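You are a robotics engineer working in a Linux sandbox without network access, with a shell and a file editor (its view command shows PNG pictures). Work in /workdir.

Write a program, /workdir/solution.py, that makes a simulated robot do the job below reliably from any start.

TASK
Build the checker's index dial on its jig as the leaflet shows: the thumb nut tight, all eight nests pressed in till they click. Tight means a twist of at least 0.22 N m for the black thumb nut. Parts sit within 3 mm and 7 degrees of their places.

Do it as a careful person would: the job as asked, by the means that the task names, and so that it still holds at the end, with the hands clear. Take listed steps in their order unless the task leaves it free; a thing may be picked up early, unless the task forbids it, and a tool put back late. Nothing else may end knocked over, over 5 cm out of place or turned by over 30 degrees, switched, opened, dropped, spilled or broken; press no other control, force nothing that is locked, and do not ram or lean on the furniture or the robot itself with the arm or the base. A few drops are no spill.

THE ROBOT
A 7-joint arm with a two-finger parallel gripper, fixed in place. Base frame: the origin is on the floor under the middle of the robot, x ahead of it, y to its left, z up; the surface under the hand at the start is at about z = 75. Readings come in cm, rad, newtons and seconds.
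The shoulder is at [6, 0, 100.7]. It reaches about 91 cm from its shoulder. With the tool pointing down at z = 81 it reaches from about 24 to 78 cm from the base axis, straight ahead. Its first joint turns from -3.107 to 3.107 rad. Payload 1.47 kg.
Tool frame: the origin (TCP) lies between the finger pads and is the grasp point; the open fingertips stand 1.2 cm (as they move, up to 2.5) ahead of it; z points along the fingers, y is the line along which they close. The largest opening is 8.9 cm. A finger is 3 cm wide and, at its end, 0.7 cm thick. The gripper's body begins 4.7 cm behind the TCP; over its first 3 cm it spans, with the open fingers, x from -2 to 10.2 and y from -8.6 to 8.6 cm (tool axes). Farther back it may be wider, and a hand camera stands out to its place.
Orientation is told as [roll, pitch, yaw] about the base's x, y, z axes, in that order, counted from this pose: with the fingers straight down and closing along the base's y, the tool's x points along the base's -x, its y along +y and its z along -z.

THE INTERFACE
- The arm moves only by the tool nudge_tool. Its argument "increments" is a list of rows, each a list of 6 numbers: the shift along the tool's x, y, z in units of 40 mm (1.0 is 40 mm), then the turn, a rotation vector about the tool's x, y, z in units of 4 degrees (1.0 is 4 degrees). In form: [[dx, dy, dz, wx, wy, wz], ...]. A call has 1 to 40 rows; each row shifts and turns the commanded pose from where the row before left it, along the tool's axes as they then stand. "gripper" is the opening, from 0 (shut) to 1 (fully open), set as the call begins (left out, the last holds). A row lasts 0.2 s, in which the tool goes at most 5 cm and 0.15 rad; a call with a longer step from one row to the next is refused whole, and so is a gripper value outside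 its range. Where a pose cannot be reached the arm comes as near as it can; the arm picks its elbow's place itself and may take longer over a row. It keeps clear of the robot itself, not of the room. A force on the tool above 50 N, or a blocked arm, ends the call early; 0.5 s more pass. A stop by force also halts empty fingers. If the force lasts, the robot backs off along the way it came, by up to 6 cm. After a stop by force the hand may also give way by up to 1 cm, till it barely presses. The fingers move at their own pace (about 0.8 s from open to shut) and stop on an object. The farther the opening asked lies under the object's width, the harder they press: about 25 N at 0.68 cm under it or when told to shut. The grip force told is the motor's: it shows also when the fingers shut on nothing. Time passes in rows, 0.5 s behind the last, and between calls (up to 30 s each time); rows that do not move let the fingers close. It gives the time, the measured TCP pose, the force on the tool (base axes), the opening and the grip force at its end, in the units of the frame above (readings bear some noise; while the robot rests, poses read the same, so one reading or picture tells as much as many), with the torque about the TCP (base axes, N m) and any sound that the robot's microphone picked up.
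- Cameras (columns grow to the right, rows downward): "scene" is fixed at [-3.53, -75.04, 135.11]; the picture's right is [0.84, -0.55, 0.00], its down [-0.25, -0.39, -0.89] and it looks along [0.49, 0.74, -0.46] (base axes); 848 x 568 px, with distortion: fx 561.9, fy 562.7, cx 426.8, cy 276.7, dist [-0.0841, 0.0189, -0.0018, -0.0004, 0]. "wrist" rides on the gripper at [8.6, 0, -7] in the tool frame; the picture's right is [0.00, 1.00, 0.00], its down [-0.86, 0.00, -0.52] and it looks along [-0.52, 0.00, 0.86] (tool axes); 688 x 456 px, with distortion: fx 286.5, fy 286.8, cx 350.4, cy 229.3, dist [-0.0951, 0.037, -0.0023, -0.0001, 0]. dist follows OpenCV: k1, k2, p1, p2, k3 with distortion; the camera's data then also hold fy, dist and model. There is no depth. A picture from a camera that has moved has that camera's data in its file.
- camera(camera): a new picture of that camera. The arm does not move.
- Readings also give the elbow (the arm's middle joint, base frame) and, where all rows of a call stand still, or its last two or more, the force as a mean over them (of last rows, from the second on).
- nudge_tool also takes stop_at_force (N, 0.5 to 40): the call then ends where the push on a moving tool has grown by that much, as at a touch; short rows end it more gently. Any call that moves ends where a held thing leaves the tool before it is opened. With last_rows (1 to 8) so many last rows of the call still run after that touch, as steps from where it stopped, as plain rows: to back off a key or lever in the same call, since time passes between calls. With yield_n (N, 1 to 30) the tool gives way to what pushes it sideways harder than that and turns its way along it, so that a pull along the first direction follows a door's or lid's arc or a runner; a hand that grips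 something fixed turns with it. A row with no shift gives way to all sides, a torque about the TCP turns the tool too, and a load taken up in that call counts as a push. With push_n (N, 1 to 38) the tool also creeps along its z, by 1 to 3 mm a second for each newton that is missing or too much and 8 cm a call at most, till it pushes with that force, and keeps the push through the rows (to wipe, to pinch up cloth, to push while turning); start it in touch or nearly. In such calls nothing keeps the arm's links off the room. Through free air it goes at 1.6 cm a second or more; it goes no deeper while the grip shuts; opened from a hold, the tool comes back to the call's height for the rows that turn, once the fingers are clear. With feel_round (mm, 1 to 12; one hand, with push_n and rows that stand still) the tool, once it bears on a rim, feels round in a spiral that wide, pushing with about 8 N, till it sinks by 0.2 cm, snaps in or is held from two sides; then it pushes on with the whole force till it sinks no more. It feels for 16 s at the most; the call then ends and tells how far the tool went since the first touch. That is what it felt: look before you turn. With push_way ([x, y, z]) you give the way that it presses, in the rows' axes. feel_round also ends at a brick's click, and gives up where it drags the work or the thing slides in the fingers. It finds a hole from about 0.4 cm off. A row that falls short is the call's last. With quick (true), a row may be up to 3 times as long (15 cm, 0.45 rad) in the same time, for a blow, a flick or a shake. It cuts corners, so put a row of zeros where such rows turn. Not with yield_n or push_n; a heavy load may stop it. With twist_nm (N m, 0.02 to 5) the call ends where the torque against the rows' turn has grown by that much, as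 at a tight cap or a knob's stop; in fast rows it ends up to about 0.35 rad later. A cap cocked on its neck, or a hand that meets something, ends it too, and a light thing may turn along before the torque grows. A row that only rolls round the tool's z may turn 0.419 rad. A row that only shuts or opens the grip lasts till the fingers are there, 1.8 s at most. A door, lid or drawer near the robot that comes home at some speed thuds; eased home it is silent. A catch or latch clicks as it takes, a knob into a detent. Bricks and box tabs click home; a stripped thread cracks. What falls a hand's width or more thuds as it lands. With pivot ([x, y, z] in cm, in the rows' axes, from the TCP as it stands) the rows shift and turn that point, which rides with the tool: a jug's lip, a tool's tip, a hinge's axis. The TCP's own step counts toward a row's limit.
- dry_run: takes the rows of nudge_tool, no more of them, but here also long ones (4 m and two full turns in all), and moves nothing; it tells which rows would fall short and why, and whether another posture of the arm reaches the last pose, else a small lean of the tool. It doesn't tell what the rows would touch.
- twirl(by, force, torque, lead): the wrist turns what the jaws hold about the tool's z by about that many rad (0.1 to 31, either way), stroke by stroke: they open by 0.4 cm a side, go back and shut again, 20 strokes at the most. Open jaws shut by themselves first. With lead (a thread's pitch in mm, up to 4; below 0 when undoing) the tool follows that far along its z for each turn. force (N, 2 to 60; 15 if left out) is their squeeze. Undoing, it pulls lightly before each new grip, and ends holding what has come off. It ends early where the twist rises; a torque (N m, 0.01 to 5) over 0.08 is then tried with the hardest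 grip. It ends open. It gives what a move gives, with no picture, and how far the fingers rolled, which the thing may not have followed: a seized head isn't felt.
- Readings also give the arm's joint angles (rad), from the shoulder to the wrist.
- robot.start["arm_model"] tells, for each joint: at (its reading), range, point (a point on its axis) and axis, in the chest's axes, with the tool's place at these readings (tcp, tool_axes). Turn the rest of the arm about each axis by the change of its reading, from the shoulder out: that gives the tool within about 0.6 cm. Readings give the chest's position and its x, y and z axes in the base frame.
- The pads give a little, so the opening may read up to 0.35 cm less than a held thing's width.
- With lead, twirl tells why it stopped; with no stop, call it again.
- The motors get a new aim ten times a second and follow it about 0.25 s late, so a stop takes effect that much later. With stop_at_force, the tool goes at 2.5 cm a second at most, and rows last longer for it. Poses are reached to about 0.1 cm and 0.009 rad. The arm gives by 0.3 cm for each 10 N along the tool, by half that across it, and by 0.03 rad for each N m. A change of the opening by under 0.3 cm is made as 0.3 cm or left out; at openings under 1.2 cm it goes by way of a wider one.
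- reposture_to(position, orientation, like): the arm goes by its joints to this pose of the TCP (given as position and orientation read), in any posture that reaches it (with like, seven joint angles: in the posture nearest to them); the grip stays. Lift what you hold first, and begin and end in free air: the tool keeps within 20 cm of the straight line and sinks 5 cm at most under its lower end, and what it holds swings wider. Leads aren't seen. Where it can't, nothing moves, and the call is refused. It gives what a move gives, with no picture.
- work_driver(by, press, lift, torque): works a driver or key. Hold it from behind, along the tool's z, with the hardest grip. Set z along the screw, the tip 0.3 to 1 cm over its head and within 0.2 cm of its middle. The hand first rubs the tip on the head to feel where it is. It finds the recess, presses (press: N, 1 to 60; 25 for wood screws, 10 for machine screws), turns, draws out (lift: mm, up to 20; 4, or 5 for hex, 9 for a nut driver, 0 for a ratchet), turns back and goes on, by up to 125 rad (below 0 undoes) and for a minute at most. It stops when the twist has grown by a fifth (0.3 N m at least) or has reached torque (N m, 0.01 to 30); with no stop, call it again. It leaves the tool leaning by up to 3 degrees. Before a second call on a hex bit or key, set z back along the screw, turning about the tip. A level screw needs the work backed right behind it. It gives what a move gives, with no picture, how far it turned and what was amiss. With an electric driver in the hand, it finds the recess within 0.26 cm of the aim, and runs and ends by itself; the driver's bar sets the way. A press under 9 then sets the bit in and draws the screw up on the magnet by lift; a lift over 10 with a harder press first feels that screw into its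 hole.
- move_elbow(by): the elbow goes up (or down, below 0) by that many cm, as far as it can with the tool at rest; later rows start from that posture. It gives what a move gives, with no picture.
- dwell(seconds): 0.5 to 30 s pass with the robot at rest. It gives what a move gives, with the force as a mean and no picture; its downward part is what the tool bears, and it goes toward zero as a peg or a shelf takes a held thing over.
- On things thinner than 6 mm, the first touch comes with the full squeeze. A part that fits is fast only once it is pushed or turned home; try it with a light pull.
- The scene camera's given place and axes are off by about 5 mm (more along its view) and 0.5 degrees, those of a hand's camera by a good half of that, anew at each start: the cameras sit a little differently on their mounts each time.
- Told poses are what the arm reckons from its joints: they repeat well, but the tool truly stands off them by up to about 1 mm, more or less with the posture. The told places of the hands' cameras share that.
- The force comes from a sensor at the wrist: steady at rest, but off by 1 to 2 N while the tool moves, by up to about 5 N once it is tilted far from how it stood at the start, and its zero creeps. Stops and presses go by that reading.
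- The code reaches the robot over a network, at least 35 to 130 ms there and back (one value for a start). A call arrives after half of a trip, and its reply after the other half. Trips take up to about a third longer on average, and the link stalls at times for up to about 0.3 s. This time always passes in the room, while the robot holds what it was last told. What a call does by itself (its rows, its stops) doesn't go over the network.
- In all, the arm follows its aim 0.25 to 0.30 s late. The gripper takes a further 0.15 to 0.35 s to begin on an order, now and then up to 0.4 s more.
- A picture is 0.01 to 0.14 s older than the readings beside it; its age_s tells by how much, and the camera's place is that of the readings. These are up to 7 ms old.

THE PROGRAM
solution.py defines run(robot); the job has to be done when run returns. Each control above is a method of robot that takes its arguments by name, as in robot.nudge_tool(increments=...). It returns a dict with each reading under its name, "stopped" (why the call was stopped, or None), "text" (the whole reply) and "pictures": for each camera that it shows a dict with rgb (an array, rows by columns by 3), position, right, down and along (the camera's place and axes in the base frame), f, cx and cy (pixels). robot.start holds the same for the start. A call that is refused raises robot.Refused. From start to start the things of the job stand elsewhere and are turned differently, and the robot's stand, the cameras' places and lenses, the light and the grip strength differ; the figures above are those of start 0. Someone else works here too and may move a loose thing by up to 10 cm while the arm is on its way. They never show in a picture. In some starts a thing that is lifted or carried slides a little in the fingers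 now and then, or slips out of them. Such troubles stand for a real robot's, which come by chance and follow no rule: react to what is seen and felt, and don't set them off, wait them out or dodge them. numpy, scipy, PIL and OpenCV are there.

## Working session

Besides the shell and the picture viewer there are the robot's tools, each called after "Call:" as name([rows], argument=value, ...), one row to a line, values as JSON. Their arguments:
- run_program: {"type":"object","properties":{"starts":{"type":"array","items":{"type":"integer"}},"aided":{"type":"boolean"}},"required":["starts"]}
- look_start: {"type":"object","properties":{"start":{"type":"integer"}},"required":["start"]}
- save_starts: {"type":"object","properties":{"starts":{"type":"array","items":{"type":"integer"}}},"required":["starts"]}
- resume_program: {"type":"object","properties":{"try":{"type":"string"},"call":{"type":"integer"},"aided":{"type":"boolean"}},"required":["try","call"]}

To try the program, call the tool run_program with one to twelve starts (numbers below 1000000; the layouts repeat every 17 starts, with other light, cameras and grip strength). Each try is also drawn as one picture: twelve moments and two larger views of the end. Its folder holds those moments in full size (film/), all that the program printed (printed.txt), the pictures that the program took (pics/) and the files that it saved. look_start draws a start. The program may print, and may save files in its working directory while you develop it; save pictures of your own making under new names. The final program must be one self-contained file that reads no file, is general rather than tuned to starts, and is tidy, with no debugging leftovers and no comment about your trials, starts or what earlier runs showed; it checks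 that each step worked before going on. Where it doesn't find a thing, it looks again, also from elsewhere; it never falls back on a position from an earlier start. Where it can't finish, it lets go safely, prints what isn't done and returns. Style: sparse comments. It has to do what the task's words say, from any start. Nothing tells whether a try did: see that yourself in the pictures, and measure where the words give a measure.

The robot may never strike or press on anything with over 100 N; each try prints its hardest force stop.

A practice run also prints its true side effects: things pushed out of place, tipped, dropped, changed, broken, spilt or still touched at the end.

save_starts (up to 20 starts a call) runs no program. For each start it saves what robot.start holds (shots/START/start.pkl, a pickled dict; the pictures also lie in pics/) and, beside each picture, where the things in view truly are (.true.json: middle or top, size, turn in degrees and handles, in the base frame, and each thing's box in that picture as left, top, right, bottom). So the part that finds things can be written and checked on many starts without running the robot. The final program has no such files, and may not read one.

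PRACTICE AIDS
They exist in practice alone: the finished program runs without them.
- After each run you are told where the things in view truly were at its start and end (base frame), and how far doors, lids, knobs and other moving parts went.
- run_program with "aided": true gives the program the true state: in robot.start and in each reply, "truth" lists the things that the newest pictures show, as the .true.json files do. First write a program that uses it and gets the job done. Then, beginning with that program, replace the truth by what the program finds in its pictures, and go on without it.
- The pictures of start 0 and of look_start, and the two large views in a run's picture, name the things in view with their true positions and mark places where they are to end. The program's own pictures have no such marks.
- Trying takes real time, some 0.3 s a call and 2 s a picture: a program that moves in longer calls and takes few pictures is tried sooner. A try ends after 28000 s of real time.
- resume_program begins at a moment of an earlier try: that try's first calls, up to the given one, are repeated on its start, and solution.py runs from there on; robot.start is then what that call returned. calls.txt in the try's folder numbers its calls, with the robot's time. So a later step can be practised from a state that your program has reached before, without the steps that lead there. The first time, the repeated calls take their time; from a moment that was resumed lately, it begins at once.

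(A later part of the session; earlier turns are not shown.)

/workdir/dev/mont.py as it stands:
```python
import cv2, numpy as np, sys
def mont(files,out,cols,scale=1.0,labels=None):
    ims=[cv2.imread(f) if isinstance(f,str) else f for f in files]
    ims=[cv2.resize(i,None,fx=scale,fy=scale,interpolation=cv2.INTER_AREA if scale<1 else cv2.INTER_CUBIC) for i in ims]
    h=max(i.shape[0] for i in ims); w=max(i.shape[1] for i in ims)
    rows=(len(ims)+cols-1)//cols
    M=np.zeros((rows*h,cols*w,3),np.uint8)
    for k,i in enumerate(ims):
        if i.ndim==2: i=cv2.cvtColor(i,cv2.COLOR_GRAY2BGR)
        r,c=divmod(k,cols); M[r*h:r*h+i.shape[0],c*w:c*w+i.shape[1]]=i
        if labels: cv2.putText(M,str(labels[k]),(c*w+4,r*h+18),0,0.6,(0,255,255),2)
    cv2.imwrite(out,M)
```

Call:
run_program(starts=[3], aided=true)

```text
start 3: the program ran to its end; ended at 19 s after 24 calls; force stops 0; side effects: none; picture: runs/003_start3/film.png
truly, at the start (base frame, cm): bronze thrust ring middle [31.9, 17.1, 75.5], turned -40.0 degrees; dial hub middle [49.8, 25.1, 76.2], turned 153.0 degrees; index dial middle [34.7, 35.5, 76.1], turned -7.0 degrees; steel clamp ring middle [50.6, 50.4, 75.5], turned -71.0 degrees; steel dowel middle [54.6, -1.9, 77.4], turned -118.0 degrees; steel dowel middle [52.5, -5.8, 77.4], turned -118.0 degrees; red nest middle [32.0, -11.4, 76.3], turned -90.0 degrees; red nest middle [32.1, -16.6, 76.3], turned -90.0 degrees; red nest middle [32.1, -21.8, 76.3], turned -90.0 degrees; red nest middle [32.1, -27.0, 76.3], turned -90.0 degrees; red nest middle [37.4, -11.4, 76.3], turned -90.0 degrees; red nest middle [37.5, -16.6, 76.3], turned -90.0 degrees; red nest middle [37.5, -21.8, 76.3], turned -90.0 degrees; red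 nest middle [37.5, -27.0, 76.3], turned -90.0 degrees; black thumb nut middle [32.4, 51.8, 76.1], turned 151.0 degrees; leaflet middle [66.1, 27.2, 88.3], turned -89.0 degrees
truly, at the end (base frame, cm): bronze thrust ring middle [31.9, 17.1, 75.5], turned -40.0 degrees; dial hub middle [49.8, 25.1, 76.2], turned 153.0 degrees; index dial middle [34.7, 35.5, 76.1], turned -7.0 degrees; steel clamp ring middle [50.6, 50.4, 75.5], turned -71.0 degrees; steel dowel middle [54.6, -1.9, 77.4], turned -118.0 degrees; steel dowel middle [52.5, -5.8, 77.4], turned -118.0 degrees; red nest middle [32.0, -11.4, 76.3], turned -90.0 degrees; red nest middle [32.1, -16.6, 76.3], turned -90.0 degrees; red nest middle [32.1, -21.8, 76.3], turned -90.0 degrees; red nest middle [32.1, -27.0, 76.3], turned -90.0 degrees; red nest middle [37.4, -11.4, 76.3], turned -90.0 degrees; red nest middle [37.5, -16.6, 76.3], turned -90.0 degrees; red nest middle [37.5, -21.8, 76.3], turned -90.0 degrees; red nest middle [37.5, -27.0, 76.3], turned -90.0 degrees; black thumb nut middle [32.4, 51.8, 76.1], turned 151.0 degrees; leaflet middle [66.1, 27.2, 88.3], turned -89.0 degrees
ion: [-0.002, -0.099, 0.0]
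ft_force: [0.0, -0.2, 0.0]
wrist_torque: [0.01, -0.01, 0.0]
finger_gap: 8.88
gripper_force: 0.1
joint angles: [0.278, 0.091, 0.079, 2.039, -0.054, 0.922, -2.756]
elbow: [13.48, 2.59, 129.4]
joints allow a turn about the tool's z of: [5.76, -0.175]
chest position: [0.01, 0.01, 100.69]
chest axes: [[1.0, 0.0, 0.0], [0.0, 1.0, 0.0], [0.0, 0.0, 1.0]]
t: 12.8
position: [54.08, 26.85, 94.01]
orientation: [-0.002, -0.099, 0.0]
ft_force: [-0.2, 0.2, 0.0]
wrist_torque: [-0.04, -0.03, 0.0]
finger_gap: 8.88
gripper_force: 0.2
joint angles: [0.384, 0.232, 0.155, 1.855, -0.106, 0.974, -2.552]
elbow: [16.59, 5.2, 127.99]
joints allow a turn about the tool's z of: [5.76, -0.524]
chest position: [0.01, 0.01, 100.69]
chest axes: [[1.0, 0.0, 0.0], [0.0, 1.0, 0.0], [0.0, 0.0, 1.0]]
t: 14.3
position: [53.93, 37.04, 94.01]
orientation: [0.005, -0.094, 0.005]
ft_force: [-0.4, 0.1, -0.1]
wrist_torque: [-0.02, -0.05, 0.0]
finger_gap: 8.88
gripper_force: 0.1
joint angles: [0.56, 0.424, 0.143, 1.58, -0.131, 1.068, -2.4]
elbow: [19.8, 9.6, 125.29]
joints allow a turn about the tool's z of: [5.934, -0.698]
chest position: [0.01, 0.01, 100.69]
chest axes: [[1.0, 0.0001, 0.0], [-0.0001, 1.0, 0.0], [0.0, 0.0, 1.0]]
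t: 16.2
position: [51.07, 37.08, 88.1]
orientation: [0.0, -0.101, -0.005]
ft_force: [-0.6, 0.2, 0.1]
wrist_torque: [-0.03, -0.1, 0.0]
finger_gap: 8.88
gripper_force: 0.1
joint angles: [0.579, 0.412, 0.148, 1.777, -0.162, 0.887, -2.325]
elbow: [19.39, 9.71, 125.51]
joints allow a turn about the tool's z of: [6.109, -0.873]
chest position: [0.01, 0.01, 100.69]
chest axes: [[1.0, 0.0, 0.0], [0.0, 1.0, 0.0], [0.0, 0.0, 1.0]]
t: 17.5
position: [50.92, 26.96, 88.0]
orientation: [0.002, -0.101, 0.0]
ft_force: [-0.5, -0.7, -0.5]
wrist_torque: [0.09, -0.07, 0.03]
finger_gap: 8.88
gripper_force: 0.1
joint angles: [0.431, 0.223, 0.133, 2.053, -0.115, 0.785, -2.503]
elbow: [16.22, 5.52, 128.09]
joints allow a turn about the tool's z of: [5.76, -0.524]
chest position: [0.01, 0.01, 100.69]
chest axes: [[1.0, 0.0, 0.0], [0.0, 1.0, 0.0], [0.0, 0.0, 1.0]]
t: 18.8
position: [51.02, 16.98, 87.99]
orientation: [0.0, -0.101, 0.0]
ft_force: [0.0, -0.4, 0.1]
wrist_torque: [0.04, 0.0, 0.0]
finger_gap: 8.88
gripper_force: 0.1
joint angles: [0.298, 0.089, 0.075, 2.229, -0.065, 0.73, -2.723]
elbow: [13.38, 2.7, 129.39]
joints allow a turn about the tool's z of: [5.76, -0.349]
chest position: [0.01, 0.01, 100.69]
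chest axes: [[1.0, 0.0, 0.0], [0.0, 1.0, 0.0], [0.0, 0.0, 1.0]]
```

```bash
cd /workdir; ls -R runs/003_start3; head -50 runs/003_start3/printed.txt; cat runs/003_start3/calls.txt | cut -c1-200 | head
```

```text
runs/003_start3:
calls.txt
film
film.png
log.pkl
pics
printed.txt
solution.py

runs/003_start3/film:
00_0s.png
01_0s.png
02_6s.png
03_6s.png
04_6s.png
05_11s.png
06_11s.png
07_16s.png
08_16s.png
09_16s.png
10_19s.png
11_19s.png

runs/003_start3/pics:
000_scene.json
000_scene.png
000_wrist.json
000_wrist.png
002_wrist.json
002_wrist.png
004_wrist.json
004_wrist.png
006_wrist.json
006_wrist.png
009_wrist.json
009_wrist.png
011_wrist.json
011_wrist.png
013_wrist.json
013_wrist.png
016_wrist.json
016_wrist.png
018_wrist.json
018_wrist.png
020_wrist.json
020_wrist.png
023_wrist.json
023_wrist.png
025_wrist.json
025_wrist.png
027_wrist.json
027_wrist.png
t: 1.6
position: [34.94, 26.95, 107.98]
orientation: [-0.002, 0.0, 0.002]
ft_force: [0.0, -0.1, -0.1]
wrist_torque: [0.0, -0.01, 0.0]
finger_gap: 8.88
gripper_force: 0.0
joint angles: [0.579, -0.284, 0.145, 2.007, 0.04, 1.417, -2.431]
elbow: [2.91, -1.11, 130.3]
joints allow a turn about the tool's z of: [6.109, -0.698]
chest position: [0.01, 0.01, 100.69]
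chest axes: [[1.0, 0.0, 0.0], [0.0, 1.0, 0.0], [0.0, 0.0, 1.0]] dict_keys(['stopped', 'text', 't', 'position', 'orientation', 'ft_force', 'wrist_torque', 'finger_gap', 'gripper_force', 'joint angles', 'elbow', "joints allow a turn about the tool's z of", 'chest position', 'chest axes', 'truth', 'pictures']) dict_keys([])
taken dict_keys(['stopped', 'text', 'taken', 'truth', 'pictures'])
t: 3.1
position: [50.14, 27.03, 108.02]
orientation: [0.0, -0.244, -0.004]
ft_force: [0.0, -0.5, 0.7]
wrist_torque: [0.07, 0.02, 0.03]
finger_gap: 8.88
gripper_force: 0.0
joint angles: [0.504, -0.035, 0.099, 1.819, -0.147, 1.161, -2.487]
elbow: [9.38, 2.49, 130.21]
joints allow a turn about the tool's z of: [5.411, -0.524]
chest position: [0.01, 0.01, 100.69]
chest axes: [[1.0, 0.0, 0.0], [0.0, 1.0, 0.0], [0.0, 0.0, 1.0]]
t: 4.2
position: [51.93, 26.96, 103.05]
orientation: [0.002, -0.255, 0.003]
ft_force: [0.1, 0.1, 0.3]
wrist_torque: [-0.02, 0.01, 0.0]
finger_gap: 8.88
gripper_force: 0.0
joint angles: [0.49, 0.016, 0.091, 1.906, -0.164, 1.011, -2.491]
elbow: [10.8, 3.09, 129.89]
joints allow a turn about the tool's z of: [5.411, -0.524]
chest position: [0.01, 0.01, 100.69]
chest axes: [[1.0, 0.0, 0.0], [0.0, 1.0, 0.0], [0.0, 0.0, 1.0]]
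t: 5.7
position: [57.04, 36.98, 102.89]
orientation: [-0.002, -0.099, -0.004]
ft_force: [-0.3, -0.2, 0.2]
wrist_torque: [0.01, -0.05, -0.01]
finger_gap: 8.88
gripper_force: 0.0
joint angles: [0.553, 0.496, 0.14, 1.218, -0.134, 1.356, -2.442]
elbow: [21.4, 10.4, 123.99]
joints allow a turn about the tool's z of: [5.76, -0.698]
chest position: [0.02, 0.02, 100.69]
chest axes: [[1.0, 0.0, -0.0001], [0.0, 1.0, 0.0], [0.0001, 0.0, 1.0]]
t: 7.8
1 1.6 s nudge_tool
2 1.6 s camera
3 3.1 s nudge_tool
4 3.1 s camera
5 4.2 s nudge_tool
6 4.3 s camera
7 5.7 s nudge_tool
8 5.8 s camera
9 7.8 s nudge_tool
10 7.9 s camera
```

View /workdir/runs/003_start3/film.png

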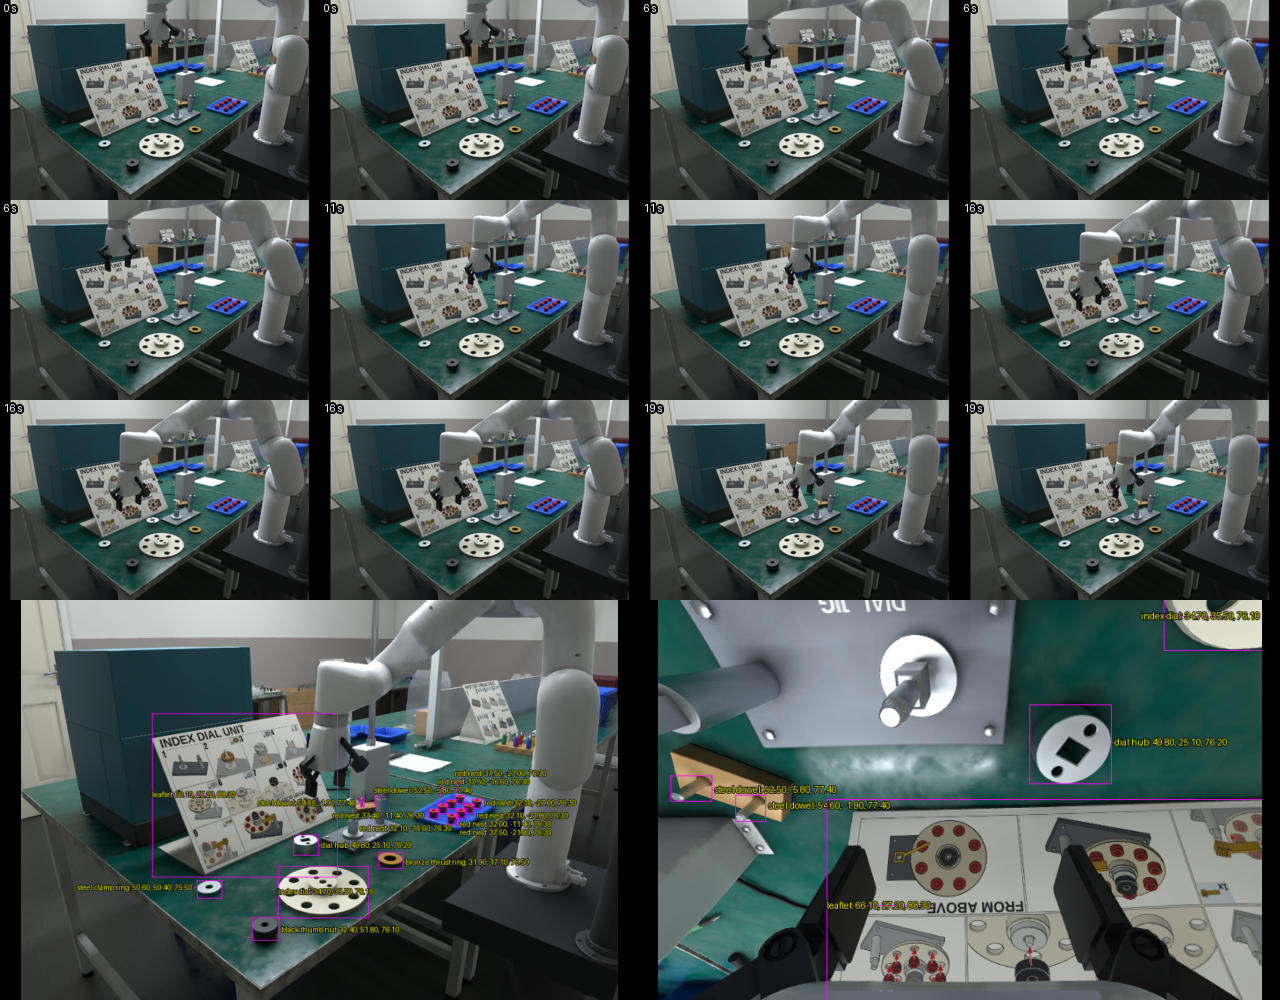

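```bash
cd /workdir; python -c "
import sys; sys.path.insert(0,'dev')
from mont import *
import glob
fs=sorted(glob.glob('runs/003_start3/pics/*wrist.png'))[1:]
mont([cv2.rotate(cv2.imread(f),cv2.ROTATE_180) for f in fs],'dev/m1.png',3,0.95,[f[-13:-10] for f in fs])
"
```

```text
(no output)
```

View /workdir/dev/m1.png

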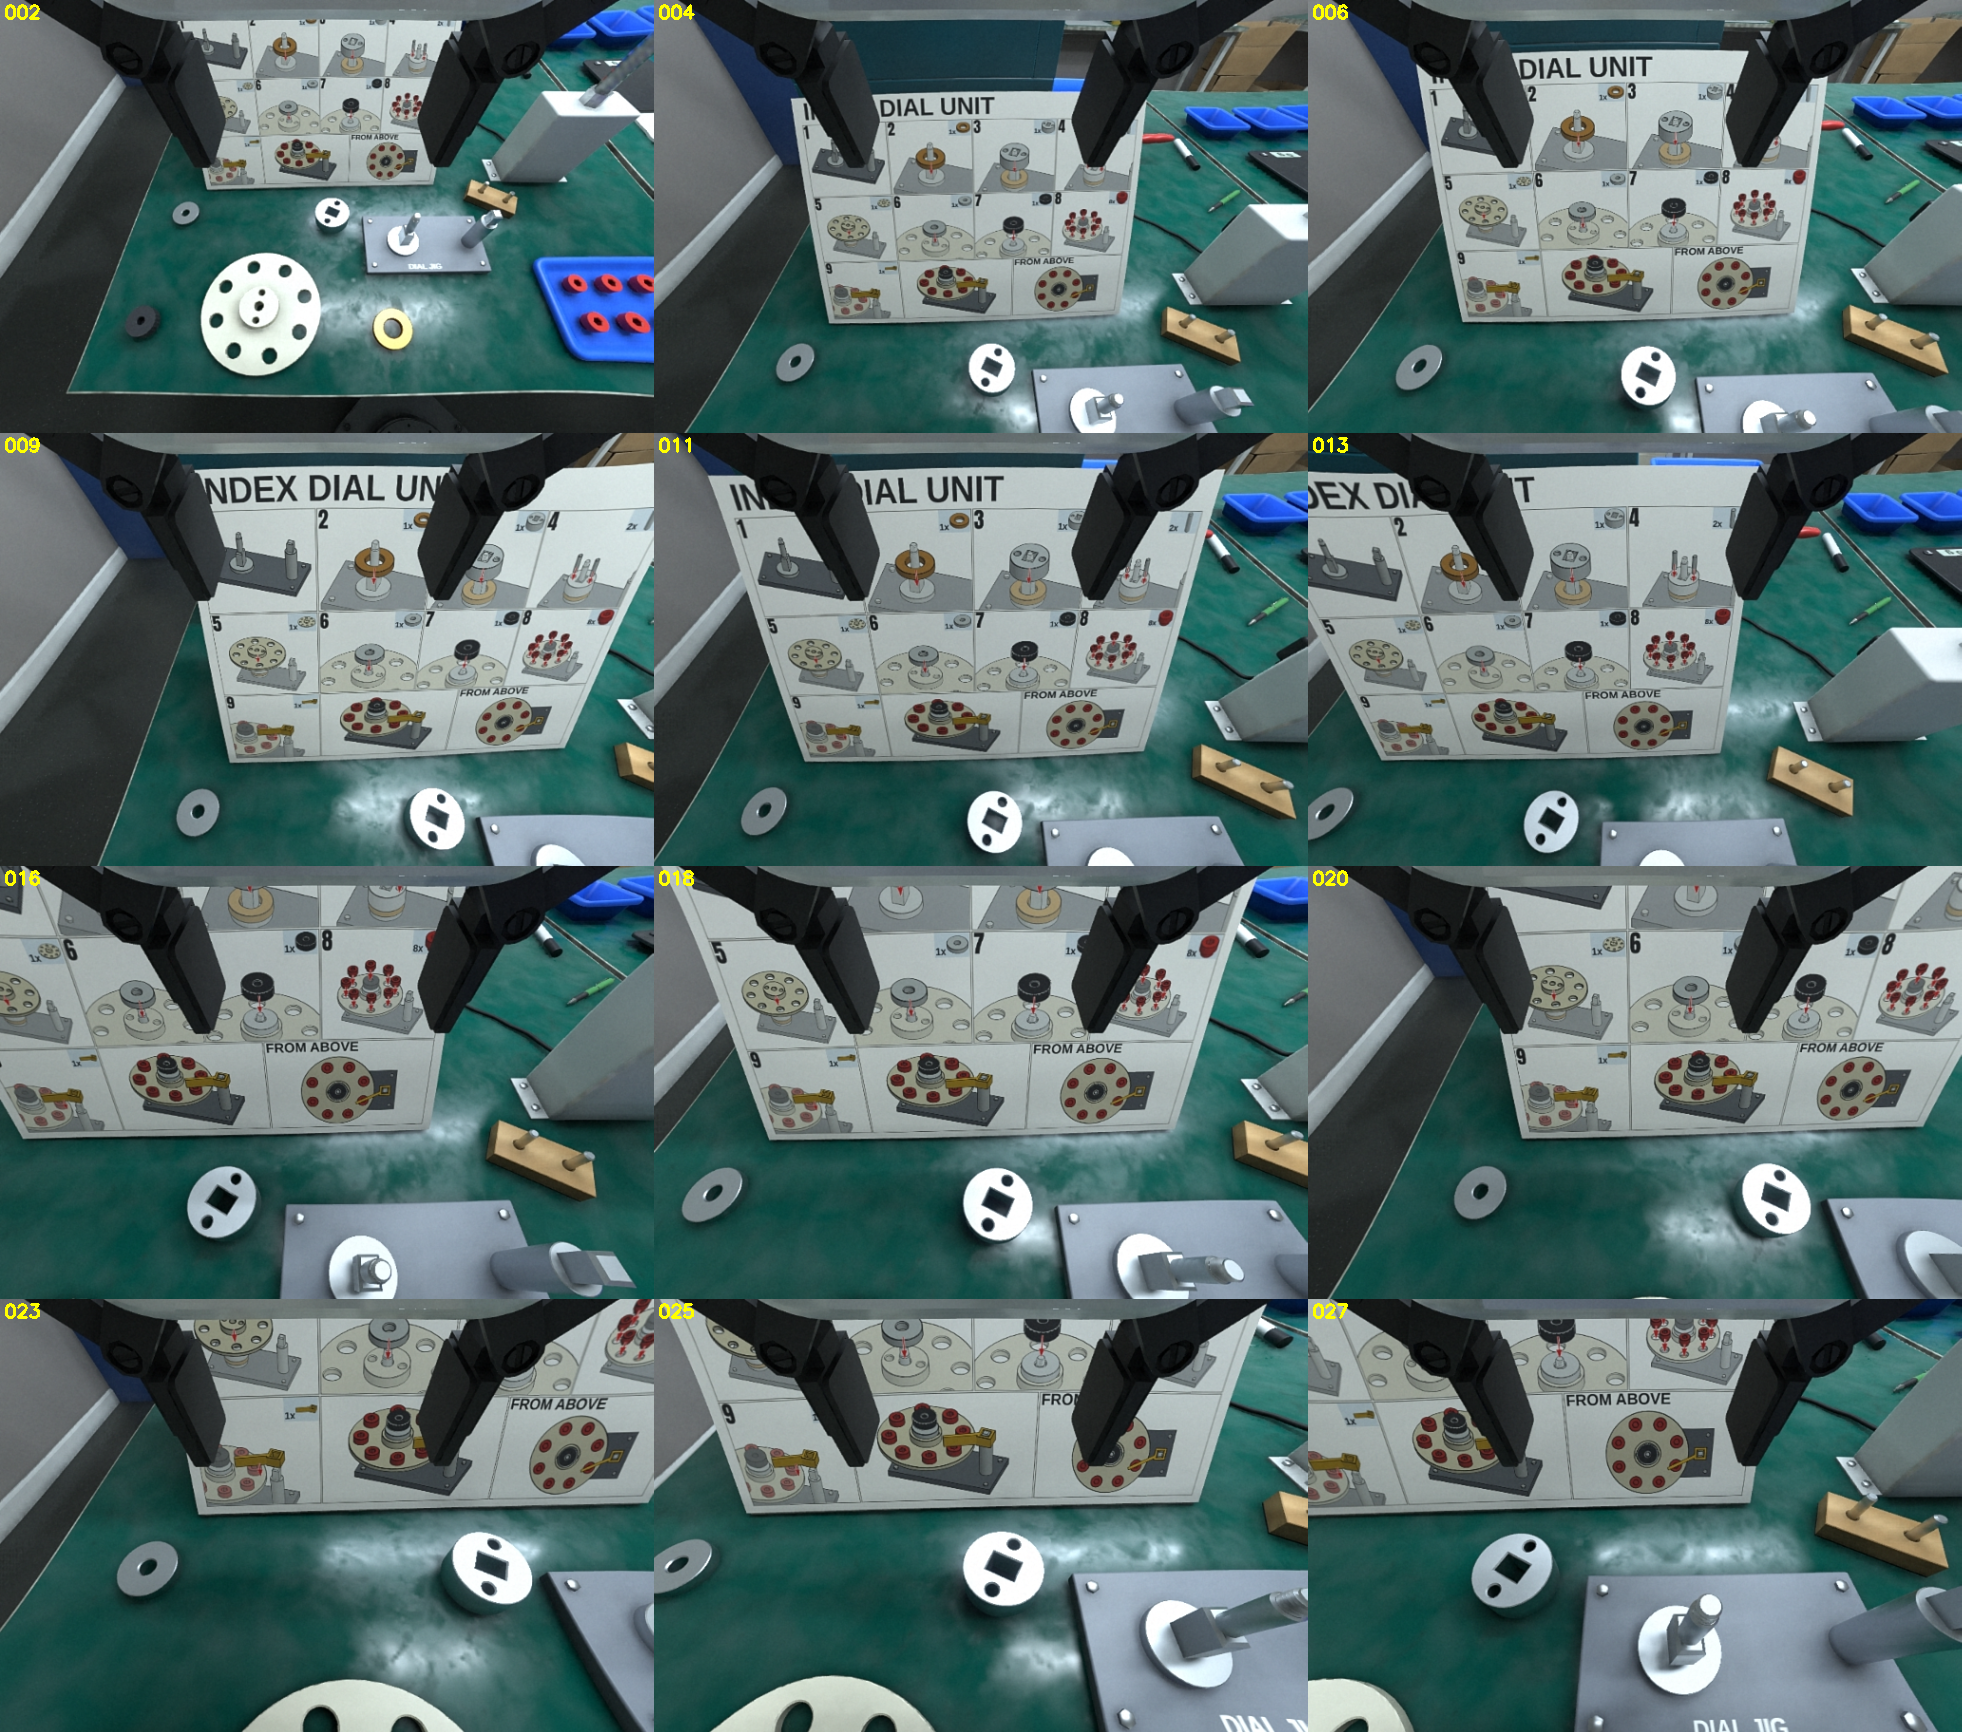

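```bash
cd /workdir; python -c "
import sys; sys.path.insert(0,'dev')
from mont import *
def L(n): return cv2.rotate(cv2.imread(f'runs/003_start3/pics/{n}_wrist.png'),cv2.ROTATE_180)
a=L('013')[70:210,180:470]; b=L('027')[0:220,190:480]; c=L('025')[0:220,60:420]; d=L('009')[70:210,200:470]
mont([a,d,b,c],'dev/m1.png',2,2.7)
"
```

```text
(no output)
```

View /workdir/dev/m1.png

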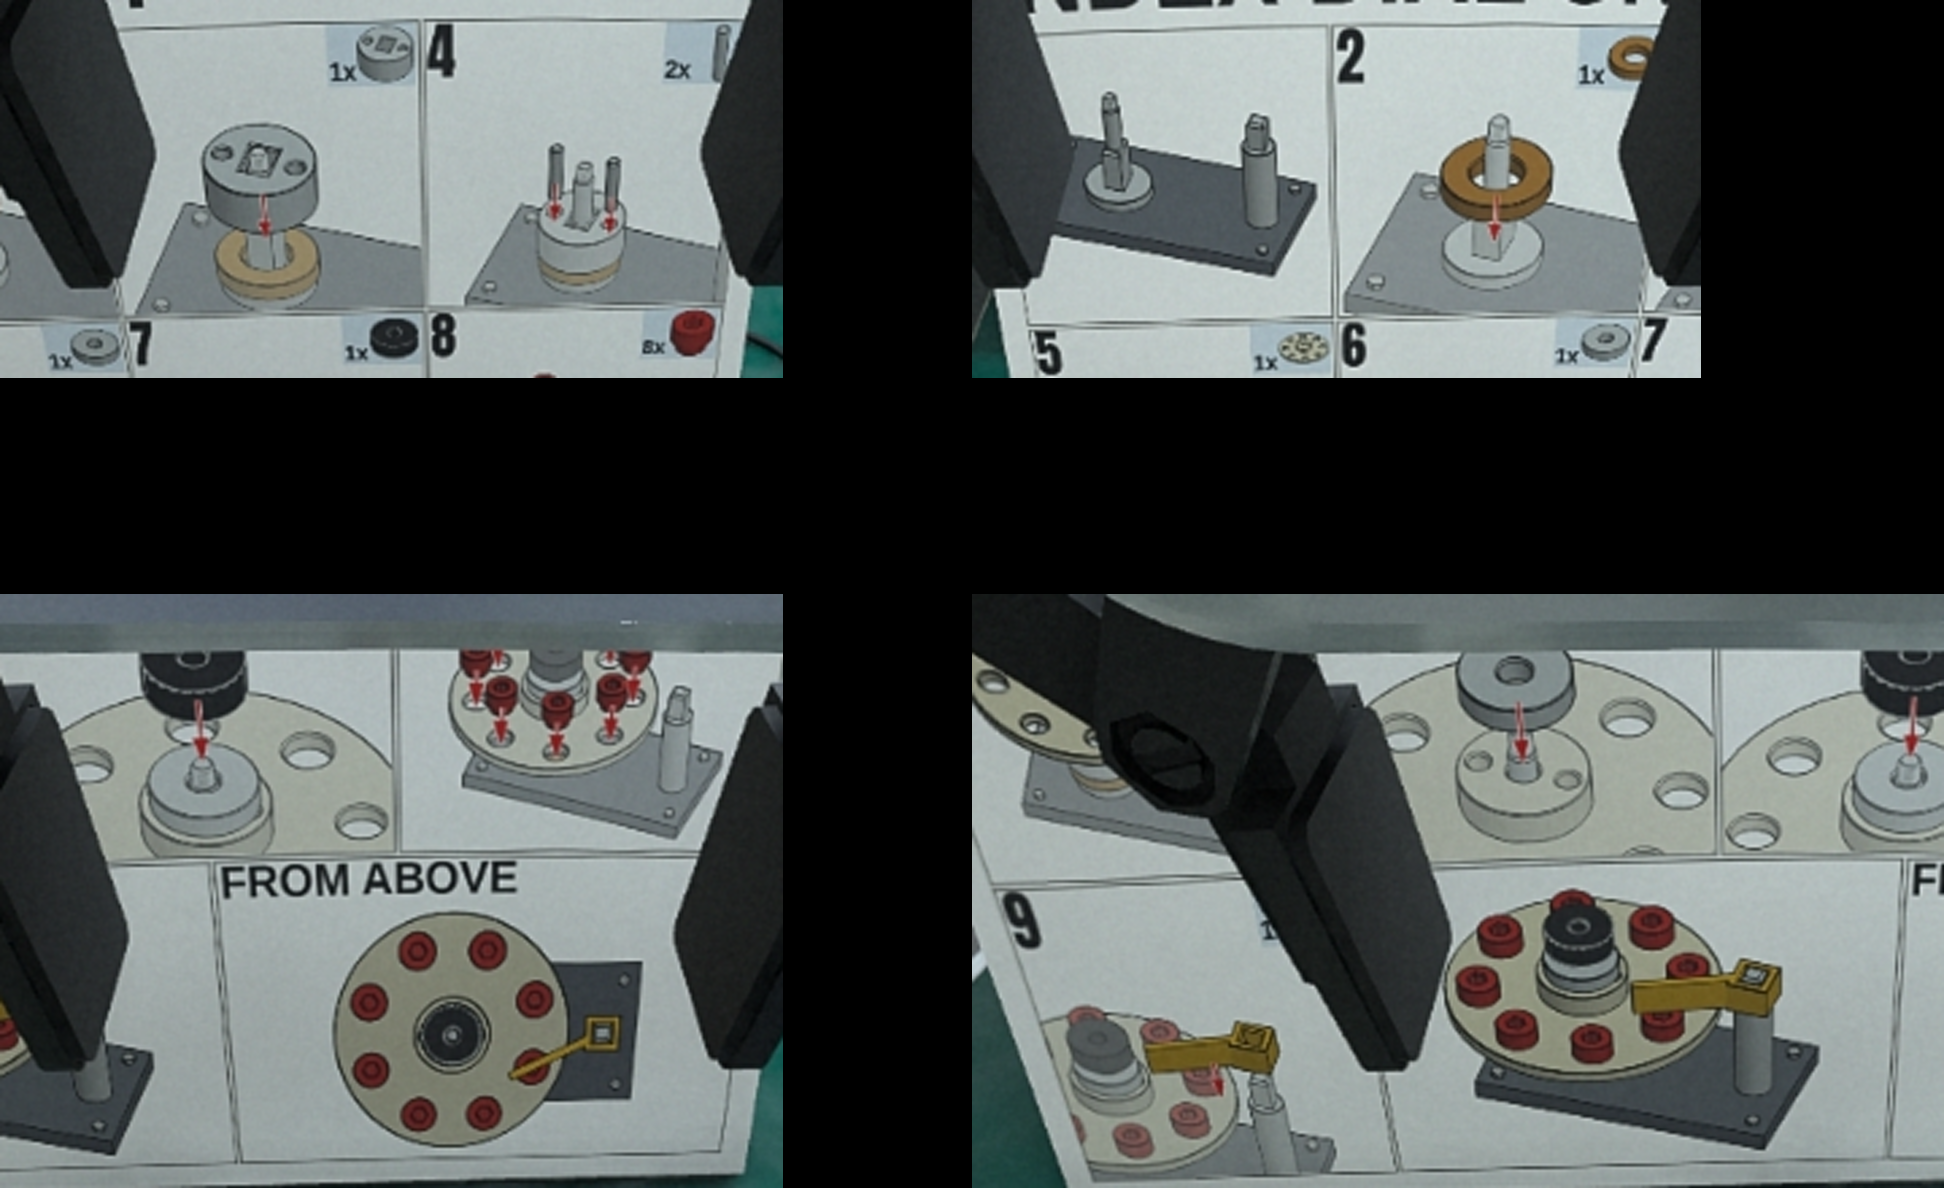

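```bash
cd /workdir; cat > dev/base.py <<'E'
import numpy as np, cv2, pickle
from scipy.spatial.transform import Rotation as Rot
R0=np.diag([-1.,1.,-1.])
def rot_of(o): return Rot.from_euler('xyz',o).as_matrix()@R0
def down(yaw,pitch=0.,roll=0.): return rot_of([roll,pitch,yaw])
def wrap(a): return (a+np.pi)%(2*np.pi)-np.pi
class Arm:
    def __init__(s,robot):
        s.r=robot; s.take(robot.start); s.log=[]
    def take(s,d):
        s.d=d
        s.p=np.array(d['position'],float); s.R=rot_of(d['orientation']); s.q=np.array(d['joint angles'])
        g=np.arctan2(s.p[1],s.p[0])+np.pi-s.q[6]
        s.yaw=g+wrap(d['orientation'][2]-g)
        return d
    def legal(s,p,yaw):
        az=np.arctan2(p[1],p[0]); return az+(yaw-az)%(2*np.pi)
    def go(s,p,yaw=None,pitch=0.,step=4.0,turn=0.14,**kw):
        p=np.array(p,float)
        yaw=s.yaw if yaw is None else s.legal(p,yaw)
        Rg=down(yaw,pitch); T0=down(s.yaw).T@s.R; T1=down(yaw).T@Rg
        rv=Rot.from_matrix(T0.T@T1).as_rotvec()
        n=max(1,int(np.ceil(max(np.linalg.norm(p-s.p)/step,(abs(yaw-s.yaw)+np.linalg.norm(rv))/turn))))
        rows=[];Rc=s.R
        for i in range(1,n+1):
            Rn=down(s.yaw+(yaw-s.yaw)*i/n)@T0@Rot.from_rotvec(rv*i/n).as_matrix()
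            rows.append([float(v) for v in list(Rc.T@(p-s.p)/n/4)+list(np.degrees(Rot.from_matrix(Rc.T@Rn).as_rotvec())/4)]); Rc=Rn
        for i in range(0,len(rows),40):
            d=s.take(s.r.nudge_tool(increments=rows[i:i+40],**kw))
        return d
    def pic(s,name='wrist',tag=None):
        d=s.r.camera(camera=name); c=d['pictures'][name]
        c=dict(c); c['tcp']=s.p.copy(); c['R']=s.R.copy(); c['truth']=d.get('truth'); c['tag']=tag; c['q']=s.q
        s.log.append(c)
        return c
    def save(s): pickle.dump(s.log,open('log.pkl','wb'))
E
cat dev/base.py > solution.py; cat >> solution.py <<'E'
def run(robot):
    a=Arm(robot)
    def show(t): print(t,a.d['t'],a.p,a.d['orientation'],a.q,a.d['stopped'],a.d['ft_force'])
    a.go([38,20,108],0); show('')
    J=np.array([45.,14.5])
    def look(c,h,yaw,off=4,tag=None):
        yaw=np.radians(yaw)
        p=np.r_[np.array(c)+off*np.array([np.cos(yaw),np.sin(yaw)]),h]
        a.go(p,yaw); show(p); a.pic(tag=tag)
    for yaw in (330,270,210,150,90,45):
        look([45,12],96,yaw,2,'jig')
    for yaw in (45,90,180,270,330):
        look(J,90,yaw,2,'jig')
    for yaw in (330,270,90):
        look([44,5],90,yaw,2,'post')
    for yaw in (90,270,340):
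        look([49.8,25.1],88,yaw,1,'hub')
    look([49.8,25.1],82,350,1,'hub')
    a.go([45,25,90])
    for yaw in (340,270,180,90):
        look([34.7,35.5],88,yaw,2,'dial')
    look([34.7,35.5],81,90,2,'dial')
    for yaw in (90,0): 
        look([32.4,51.8],82,yaw,2,'nut')
    for yaw in (0,90): 
        look([50.6,50.4],82,yaw,0,'clamp')
    a.go([35,35,90])
    a.go([31.9,17.1,90],np.radians(60))
    for yaw in (60,0): 
        look([31.9,17.1],82,yaw,0,'bronze')
    a.go([33,10,95])
    for yaw in (300,0,60): 
        look([35,-19],87,yaw,2,'nests')
    look([35,-19],82,30,2,'nests')
    a.go([35,-19,95]); a.go([48,-5,95],np.radians(30))
    for yaw in (30,-30): 
        look([51,-4],88,yaw,0,'dowel')
    a.go([45,-10,100]); look([45,-25],100,20,0,'gate')
    g=np.array([40,-20,95.])
    for k in range(6):
        a.go(g,0.5); show(g)
    for dx in (0.02,0.02,0.02,0.02,0.05,0.05,-0.05,-0.05,-0.05,0.1,-0.1):
        a.take(robot.nudge_tool(increments=[[dx/4,0,0,0,0,0]])); show(dx)
    a.take(robot.dwell(seconds=1.0)); show('dwell')
    for g in (0.6,0.3,0.1,0.0):
        a.take(robot.nudge_tool(increments=[[0]*6],gripper=g)); print(g,a.d['t'],a.d['finger_gap'],a.d['gripper_force']); a.pic(tag='grip'); a.pic('scene',tag='grip')
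    a.save()
E
```

```text
(no output)
```

Call:
run_program(starts=[3], aided=true)

```text
start 3: the program ran to its end; ended at 153 s after 110 calls; force stops 0; side effects: none; picture: runs/004_start3/film.png
truly, at the start (base frame, cm): bronze thrust ring middle [31.9, 17.1, 75.5], turned -40.0 degrees; dial hub middle [49.8, 25.1, 76.2], turned 153.0 degrees; index dial middle [34.7, 35.5, 76.1], turned -7.0 degrees; steel clamp ring middle [50.6, 50.4, 75.5], turned -71.0 degrees; steel dowel middle [54.6, -1.9, 77.4], turned -118.0 degrees; steel dowel middle [52.5, -5.8, 77.4], turned -118.0 degrees; red nest middle [32.0, -11.4, 76.3], turned -90.0 degrees; red nest middle [32.1, -16.6, 76.3], turned -90.0 degrees; red nest middle [32.1, -21.8, 76.3], turned -90.0 degrees; red nest middle [32.1, -27.0, 76.3], turned -90.0 degrees; red nest middle [37.4, -11.4, 76.3], turned -90.0 degrees; red nest middle [37.5, -16.6, 76.3], turned -90.0 degrees; red nest middle [37.5, -21.8, 76.3], turned -90.0 degrees; red nest middle [37.5, -27.0, 76.3], turned -90.0 degrees; black thumb nut middle [32.4, 51.8, 76.1], turned 151.0 degrees; leaflet middle [66.1, 27.2, 88.3], turned -89.0 degrees
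truly, at the end (base frame, cm): bronze thrust ring middle [31.9, 17.1, 75.5], turned -40.0 degrees; dial hub middle [49.8, 25.1, 76.2], turned 153.0 degrees; index dial middle [34.7, 35.5, 76.1], turned -7.0 degrees; steel clamp ring middle [50.6, 50.4, 75.5], turned -71.0 degrees; steel dowel middle [54.6, -1.9, 77.4], turned -118.0 degrees; steel dowel middle [52.5, -5.8, 77.4], turned -118.0 degrees; yellow reject gate middle [67.8, -26.3, 76.0], turned 144.0 degrees; red nest middle [32.0, -11.4, 76.3], turned -90.0 degrees; red nest middle [32.1, -16.6, 76.3], turned -90.0 degrees; red nest middle [32.1, -21.8, 76.3], turned -90.0 degrees; red nest middle [32.1, -27.0, 76.3], turned -90.0 degrees; red nest middle [37.4, -11.4, 76.3], turned -90.0 degrees; red nest middle [37.5, -16.6, 76.3], turned -90.0 degrees; red nest middle [37.5, -21.8, 76.3], turned -90.0 degrees; red nest middle [37.5, -27.0, 76.3], turned -90.0 degrees; black thumb nut middle [32.4, 51.8, 76.1], turned 151.0 degrees
 40. -20.  95.] 132.0 [ 40.02 -19.92  94.93] [0.0, 0.004, 0.496] [-1.148 -0.276  0.581  2.332  0.169  1.051  1.977] None [-0.1, 0.0, -0.5]
[ 40. -20.  95.] 132.8 [ 39.94 -19.99  95.07] [0.002, 0.003, 0.504] [-1.147 -0.278  0.578  2.33   0.169  1.054  1.965] None [0.1, -0.2, -0.6]
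[ 40. -20.  95.] 133.7 [ 40.01 -20.06  94.94] [-0.005, -0.007, 0.496] [-1.147 -0.281  0.574  2.339  0.18   1.04   1.965] None [0.2, -0.1, -0.5]
[ 40. -20.  95.] 134.5 [ 40.06 -19.91  95.07] [0.0, 0.003, 0.504] [-1.145 -0.276  0.579  2.328  0.169  1.054  1.969] None [0.1, -0.5, -0.4]
[ 40. -20.  95.] 135.3 [ 40.04 -20.08  94.95] [0.002, 0.004, 0.496] [-1.148 -0.272  0.579  2.328  0.168  1.051  1.976] None [0.0, -0.1, -0.2]
[ 40. -20.  95.] 136.1 [ 39.94 -20.    94.95] [0.003, -0.005, 0.504] [-1.145 -0.278  0.571  2.334  0.178  1.051  1.958] None [0.0, -0.5, -0.6]
0.02 136.9 [ 39.95 -20.01  94.96] [0.003, -0.005, 0.504] [-1.145 -0.278  0.571  2.334  0.178  1.051  1.958] None [0.0, -0.5, -0.4]
0.02 137.8 [ 39.95 -20.01  94.96] [0.003, -0.005, 0.504] [-1.145 -0.276  0.571  2.334  0.178  1.051  1.958] None [0.0, -0.5, -0.7]
0.02 138.6 [ 39.95 -20.01  94.96] [0.003, -0.005, 0.504] [-1.145 -0.278  0.571  2.334  0.178  1.051  1.958] None [0.1, -0.6, -0.5]
0.02 139.4 [ 39.87 -20.09  94.96] [0.003, -0.005, 0.504] [-1.145 -0.278  0.569  2.334  0.178  1.051  1.955] None [0.1, -0.3, -0.5]
0.05 140.2 [ 39.87 -20.08  94.96] [0.003, -0.005, 0.504] [-1.145 -0.278  0.569  2.334  0.178  1.051  1.955] None [0.1, -0.4, -0.6]
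0.05 141.1 [ 39.75 -20.06  94.94] [0.003, -0.005, 0.504] [-1.145 -0.283  0.567  2.339  0.18   1.051  1.951] None [0.1, -0.4, -0.4]
-0.05 141.9 [ 39.82 -20.    94.95] [0.003, -0.005, 0.504] [-1.143 -0.281  0.569  2.337  0.18   1.051  1.955] None [0.2, -0.3, -0.6]
-0.05 142.7 [ 39.81 -20.    94.95] [0.003, -0.005, 0.504] [-1.143 -0.281  0.569  2.337  0.18   1.051  1.955] None [0.2, -0.5, -0.6]
-0.05 143.5 [ 39.97 -20.02  94.96] [0.003, -0.005, 0.504] [-1.143 -0.276  0.571  2.334  0.178  1.051  1.958] None [0.0, -0.3, -0.5]
0.1 144.3 [ 39.8  -20.    94.92] [0.003, -0.005, 0.504] [-1.143 -0.281  0.567  2.337  0.18   1.051  1.955] None [0.2, -0.2, -0.4]
-0.1 145.2 [ 39.97 -20.    94.95] [0.003, -0.005, 0.504] [-1.143 -0.276  0.571  2.334  0.178  1.051  1.958] None [0.1, -0.5, -0.5]
dwell 146.7 [ 39.96 -19.99  94.94] [0.003, -0.005, 0.504] [-1.143 -0.276  0.571  2.334  0.178  1.051  1.958] None [0.0, -0.4, -0.4]
0.6 148.2 5.28 0.0
0.3 149.8 2.67 0.1
0.1 151.4 0.8 0.1
0.0 152.8 0.0 22.1
```

```bash
cd /workdir; head -42 runs/004_start3/printed.txt | cut -c1-170; python -c "
import sys; sys.path.insert(0,'dev')
from mont import *
import pickle
L=pickle.load(open('runs/004_start3/log.pkl','rb'))
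print(len(L),[(i,c['tag']) for i,c in enumerate(L)])
idx=[0,2,4,6,7,8,9,10,11,12,13,17]
mont([L[i]['rgb'][...,::-1].copy() for i in idx],'dev/m1.png',3,0.95,idx)
idx=[19,22,23,25,27,30,32,33,35,36,38,44]
mont([L[i]['rgb'][...,::-1].copy()[:456,:688] for i in idx],'dev/m2.png',3,0.95,idx)
print(L[3]['truth'][0])
"
```

```text
 1.4 [ 37.96  20.03 107.97] [0.0, 0.0, 0.002] [ 0.503 -0.344  0.047  2.063  0.016  1.422 -2.599] None [-0.3, 0.0, -0.1]
[46.73205081 11.         96.        ] 3.2 [46.78 10.87 96.03] [-0.002, -0.002, -0.525] [ 0.337 -0.15  -0.072  2.224 -0.014  1.066 -2.344] None [0.0, -0.3, -0.2]
[45. 10. 96.] 5.5 [45.01 10.02 96.06] [0.0, 0.002, -1.574] [ 0.246 -0.213  0.003  2.288  0.003  1.068 -1.318] None [0.2, 0.2, 0.2]
[43.26794919 11.         96.        ] 7.8 [43.22 11.06 96.  ] [0.002, 0.004, -2.621] [ 0.152 -0.267  0.129  2.339  0.037  1.065 -0.264] None [0.2, -0.1, -0.5]
[43.26794919 13.         96.        ] 10.2 [43.33 13.   96.03] [0.002, -0.003, 2.62] [ 0.049 -0.246  0.267  2.309  0.075  1.075  0.794] None [-0.1, -0.1, 0.2]
[45. 14. 96.] 12.5 [44.93 13.95 95.94] [0.004, -0.004, 1.569] [-0.058 -0.188  0.379  2.251  0.084  1.07   1.847] None [0.0, 0.1, 0.0]
[46.41421356 13.41421356 96.        ] 14.4 [46.4  13.44 96.05] [-0.009, 0.0, 0.789] [-0.131 -0.154  0.436  2.213  0.065  1.065  2.623] None [0.0, -0.1, -0.5]
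[46.41421356 15.91421356 90.        ] 15.5 [46.37 15.92 90.03] [0.003, 0.002, 0.789] [-0.106 -0.035  0.478  2.279  0.024  0.895  2.71 ] None [-0.6, 0.2, 0.1]
[45.  16.5 90. ] 17.4 [45.07 16.53 89.93] [0.005, -0.001, 1.573] [-0.063 -0.066  0.457  2.314  0.042  0.892  1.936] None [0.0, -0.2, -0.2]
[43.  14.5 90. ] 20.5 [42.96 14.5  90.06] [-0.002, 0.009, 3.136] [ 0.042 -0.168  0.326  2.419  0.07   0.874  0.325] None [-0.2, 0.1, 0.1]
[45.  12.5 90. ] 23.6 [45.06 12.45 90.01] [-0.003, -0.002, -1.569] [ 0.131 -0.11   0.176  2.363  0.024  0.888 -1.283] None [-0.6, -0.1, 0.4]
[46.73205081 13.5        90.        ] 25.9 [46.74 13.58 89.98] [0.004, 0.0, -0.524] [ 0.182 -0.049  0.138  2.302  0.01   0.887 -2.306] None [-0.5, 0.0, 0.4]
[45.73205081  4.         90.        ] 27.4 [45.69  3.89 90.09] [-0.005, 0.003, -0.522] [ 0.084 -0.145  0.016  2.4    0.     0.892 -2.52 ] None [-0.2, 0.1, -0.1]
[44.  3. 90.] 29.7 [44.03  3.02 90.  ] [0.003, 0.002, -1.572] [-0.005 -0.208  0.082  2.466  0.024  0.88  -1.51 ] None [-0.2, -0.1, 0.0]
[44.  7. 90.] 35.0 [44.02  7.02 89.96] [0.003, 0.002, 1.572] [-0.321 -0.209  0.494  2.443  0.124  0.89   1.655] None [-0.4, -0.1, -0.1]
[49.8 26.1 88. ] 37.1 [49.76 26.1  88.  ] [-0.002, -0.002, 1.574] [-0.075  0.284  0.653  2.014 -0.216  0.909  2.26 ] None [-0.2, 0.1, 0.2]
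[49.8 24.1 88. ] 42.4 [49.8  24.14 88.01] [0.002, 0.0, -1.572] [-0.604  0.51   1.227  2.028 -0.576  1.007 -0.66 ] None [-0.5, 0.0, 0.2]
[50.73969262 24.75797986 88.        ] 44.9 [50.74 24.76 88.  ] [0.0, 0.0, -0.346] [-0.646  0.756  1.377  1.955 -0.822  1.164 -1.735] None [-0.2, -0.5, -0.3]
[50.78480775 24.92635182 82.        ] 46.0 [50.78 24.89 81.96] [0.0, 0.002, -0.175] [-0.579  0.843  1.262  1.988 -0.942  1.075 -1.841] None [-0.2, -0.4, 0.0]
[36.57938524 34.81595971 88.        ] 48.8 [36.65 34.91 88.13] [-0.007, -0.002, -0.351] [-0.489  0.609  1.478  2.142 -0.71   1.068 -1.422] None [0.4, 0.0, -0.2]
[34.7 33.5 88. ] 51.3 [34.58 33.46 87.97] [-0.002, 0.002, -1.571] [-0.609  0.295  1.515  2.272 -0.38   0.888 -0.421] None [-0.1, -0.2, 0.1]
[32.7 35.5 88. ] 54.4 [32.75 35.52 87.93] [-0.004, -0.002, -3.138] [-0.281  0.094  1.216  2.272 -0.113  0.838  1.007] None [-0.8, 0.2, -0.1]
[34.7 37.5 88. ] 57.6 [34.64 37.5  88.13] [0.002, -0.002, 1.571] [-0.01   0.192  0.956  2.164 -0.202  0.874  2.639] None [-0.3, -0.3, 0.0]
[34.7 37.5 81. ] 58.9 [34.69 37.54 80.97] [-0.005, 0.002, 1.57] [ 0.119  0.365  0.815  2.21  -0.415  0.717  2.791] None [0.1, 0.3, 0.0]
[32.4 53.8 82. ] 60.6 [32.48 53.76 81.96] [0.0, 0.005, 1.569] [ 0.569  0.724  0.689  1.623 -0.531  0.993  3.005] None [-0.3, 0.1, 0.3]
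[34.4 51.8 82. ] 68.1 [34.43 51.75 81.97] [0.004, 0.004, 0.002] [ 0.166  1.145  1.328  1.618 -1.14   1.326 -1.466] None [-0.2, 0.2, -0.8]
[50.6 50.4 82. ] 69.9 [50.51 50.33 82.04] [0.002, -0.004, -0.002] [ 0.248  1.258  1.257  1.129 -1.154  1.433 -1.843] None [-0.1, -0.4, 0.0]
[50.6 50.4 82. ] 77.5 [50.52 50.36 82.  ] [0.003, 0.0, 1.566] [ 0.422  1.007  0.742  1.155 -0.653  1.21   2.719] None [-0.4, 0.6, -0.4]
[31.9 17.1 82. ] 82.2 [31.81 17.12 81.98] [0.001, 0.005, 1.049] [-0.319 -0.428  0.984  2.766  0.559  0.709  2.267] None [-0.1, 0.0, -0.7]
[31.9 17.1 82. ] 90.5 [31.92 17.04 82.02] [0.002, 0.0, 0.004] [ 0.506 -0.264  0.08   2.796  0.038  0.607 -2.592] None [-0.5, -0.2, -0.4]
[ 36.         -20.73205081  87.        ] 94.5 [ 35.91 -20.82  87.27] [-0.002, -0.005, -1.053] [-0.098 -0.243 -0.508  2.559 -0.171  0.799 -2.564] None [-0.2, 0.0, -0.2]
[ 37. -19.  87.] 102.8 [ 37.04 -18.98  86.89] [0.0, 0.0, -0.002] [-0.634 -0.206  0.086  2.566  0.024  0.78   2.576] None [-0.2, -0.2, -0.3]
[ 36.         -17.26794919  87.        ] 105.1 [ 35.99 -17.27  86.97] [-0.002, 0.0, 1.052] [-0.496 -0.271 -0.026  2.625 -0.01   0.785  1.576] None [0.0, -0.1, -0.5]
[ 36.73205081 -18.          82.        ] 106.6 [ 36.77 -17.98  81.96] [-0.002, 0.002, 0.518] [-0.555 -0.105  0.028  2.641  0.     0.606  2.094] None [-0.4, 0.0, -0.6]
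[51. -4. 88.] 112.3 [51.03 -3.97 88.05] [0.0, 0.0, 0.529] [-0.426  0.058  0.34   2.241 -0.026  0.846  2.545] None [-0.2, -0.4, -0.1]
[51. -4. 88.] 120.6 [51.07 -3.91 88.04] [-0.003, 0.007, -0.518] [-0.501  0.066  0.419  2.234 -0.035  0.855 -2.684] None [0.1, -0.5, -0.5]
[ 45. -25. 100.] 130.6 [ 44.96 -25.04 100.04] [0.002, -0.004, 0.353] [-1.21  -0.052  0.623  1.993  0.037  1.19   2.189] None [0.0, -0.4, -0.2]
[ 40. -20.  95.] 132.0 [ 40.02 -19.92  94.93] [0.0, 0.004, 0.496] [-1.148 -0.276  0.581  2.332  0.169  1.051  1.977] None [-0.1, 0.0, -0.5]
[ 40. -20.  95.] 132.8 [ 39.94 -19.99  95.07] [0.002, 0.003, 0.504] [-1.147 -0.278  0.578  2.33   0.169  1.054  1.965] None [0.1, -0.2, -0.6]
[ 40. -20.  95.] 133.7 [ 40.01 -20.06  94.94] [-0.005, -0.007, 0.496] [-1.147 -0.281  0.574  2.339  0.18   1.04   1.965] None [0.2, -0.1, -0.5]
[ 40. -20.  95.] 134.5 [ 40.06 -19.91  95.07] [0.0, 0.003, 0.504] [-1.145 -0.276  0.579  2.328  0.169  1.054  1.969] None [0.1, -0.5, -0.4]
[ 40. -20.  95.] 135.3 [ 40.04 -20.08  94.95] [0.002, 0.004, 0.496] [-1.148 -0.272  0.579  2.328  0.168  1.051  1.976] None [0.0, -0.1, -0.2]
44 [(0, 'jig'), (1, 'jig'), (2, 'jig'), (3, 'jig'), (4, 'jig'), (5, 'jig'), (6, 'jig'), (7, 'jig'), (8, 'jig'), (9, 'jig'), (10, 'jig'), (11, 'post'), (12, 'post'), (13, 'post'), (14, 'hub'), (15, 'hub'), (16, 'hub'), (17, 'hub'), (18, 'dial'), (19, 'dial'), (20, 'dial'), (21, 'dial'), (22, 'dial'), (23, 'nut'), (24, 'nut'), (25, 'clamp'), (26, 'clamp'), (27, 'bronze'), (28, 'bronze'), (29, 'nests'), (30, 'nests'), (31, 'nests'), (32, 'nests'), (33, 'dowel'), (34, 'dowel'), (35, 'gate'), (36, 'grip'), (37, 'grip'), (38, 'grip'), (39, 'grip'), (40, 'grip'), (41, 'grip'), (42, 'grip'), (43, 'grip')]Traceback (most recent call last):
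  File "<string>", line 10, in <module>
    mont([L[i]['rgb'][...,::-1].copy()[:456,:688] for i in idx],'dev/m2.png',3,0.95,idx)
          ~^^^
IndexError: list index out of range
```

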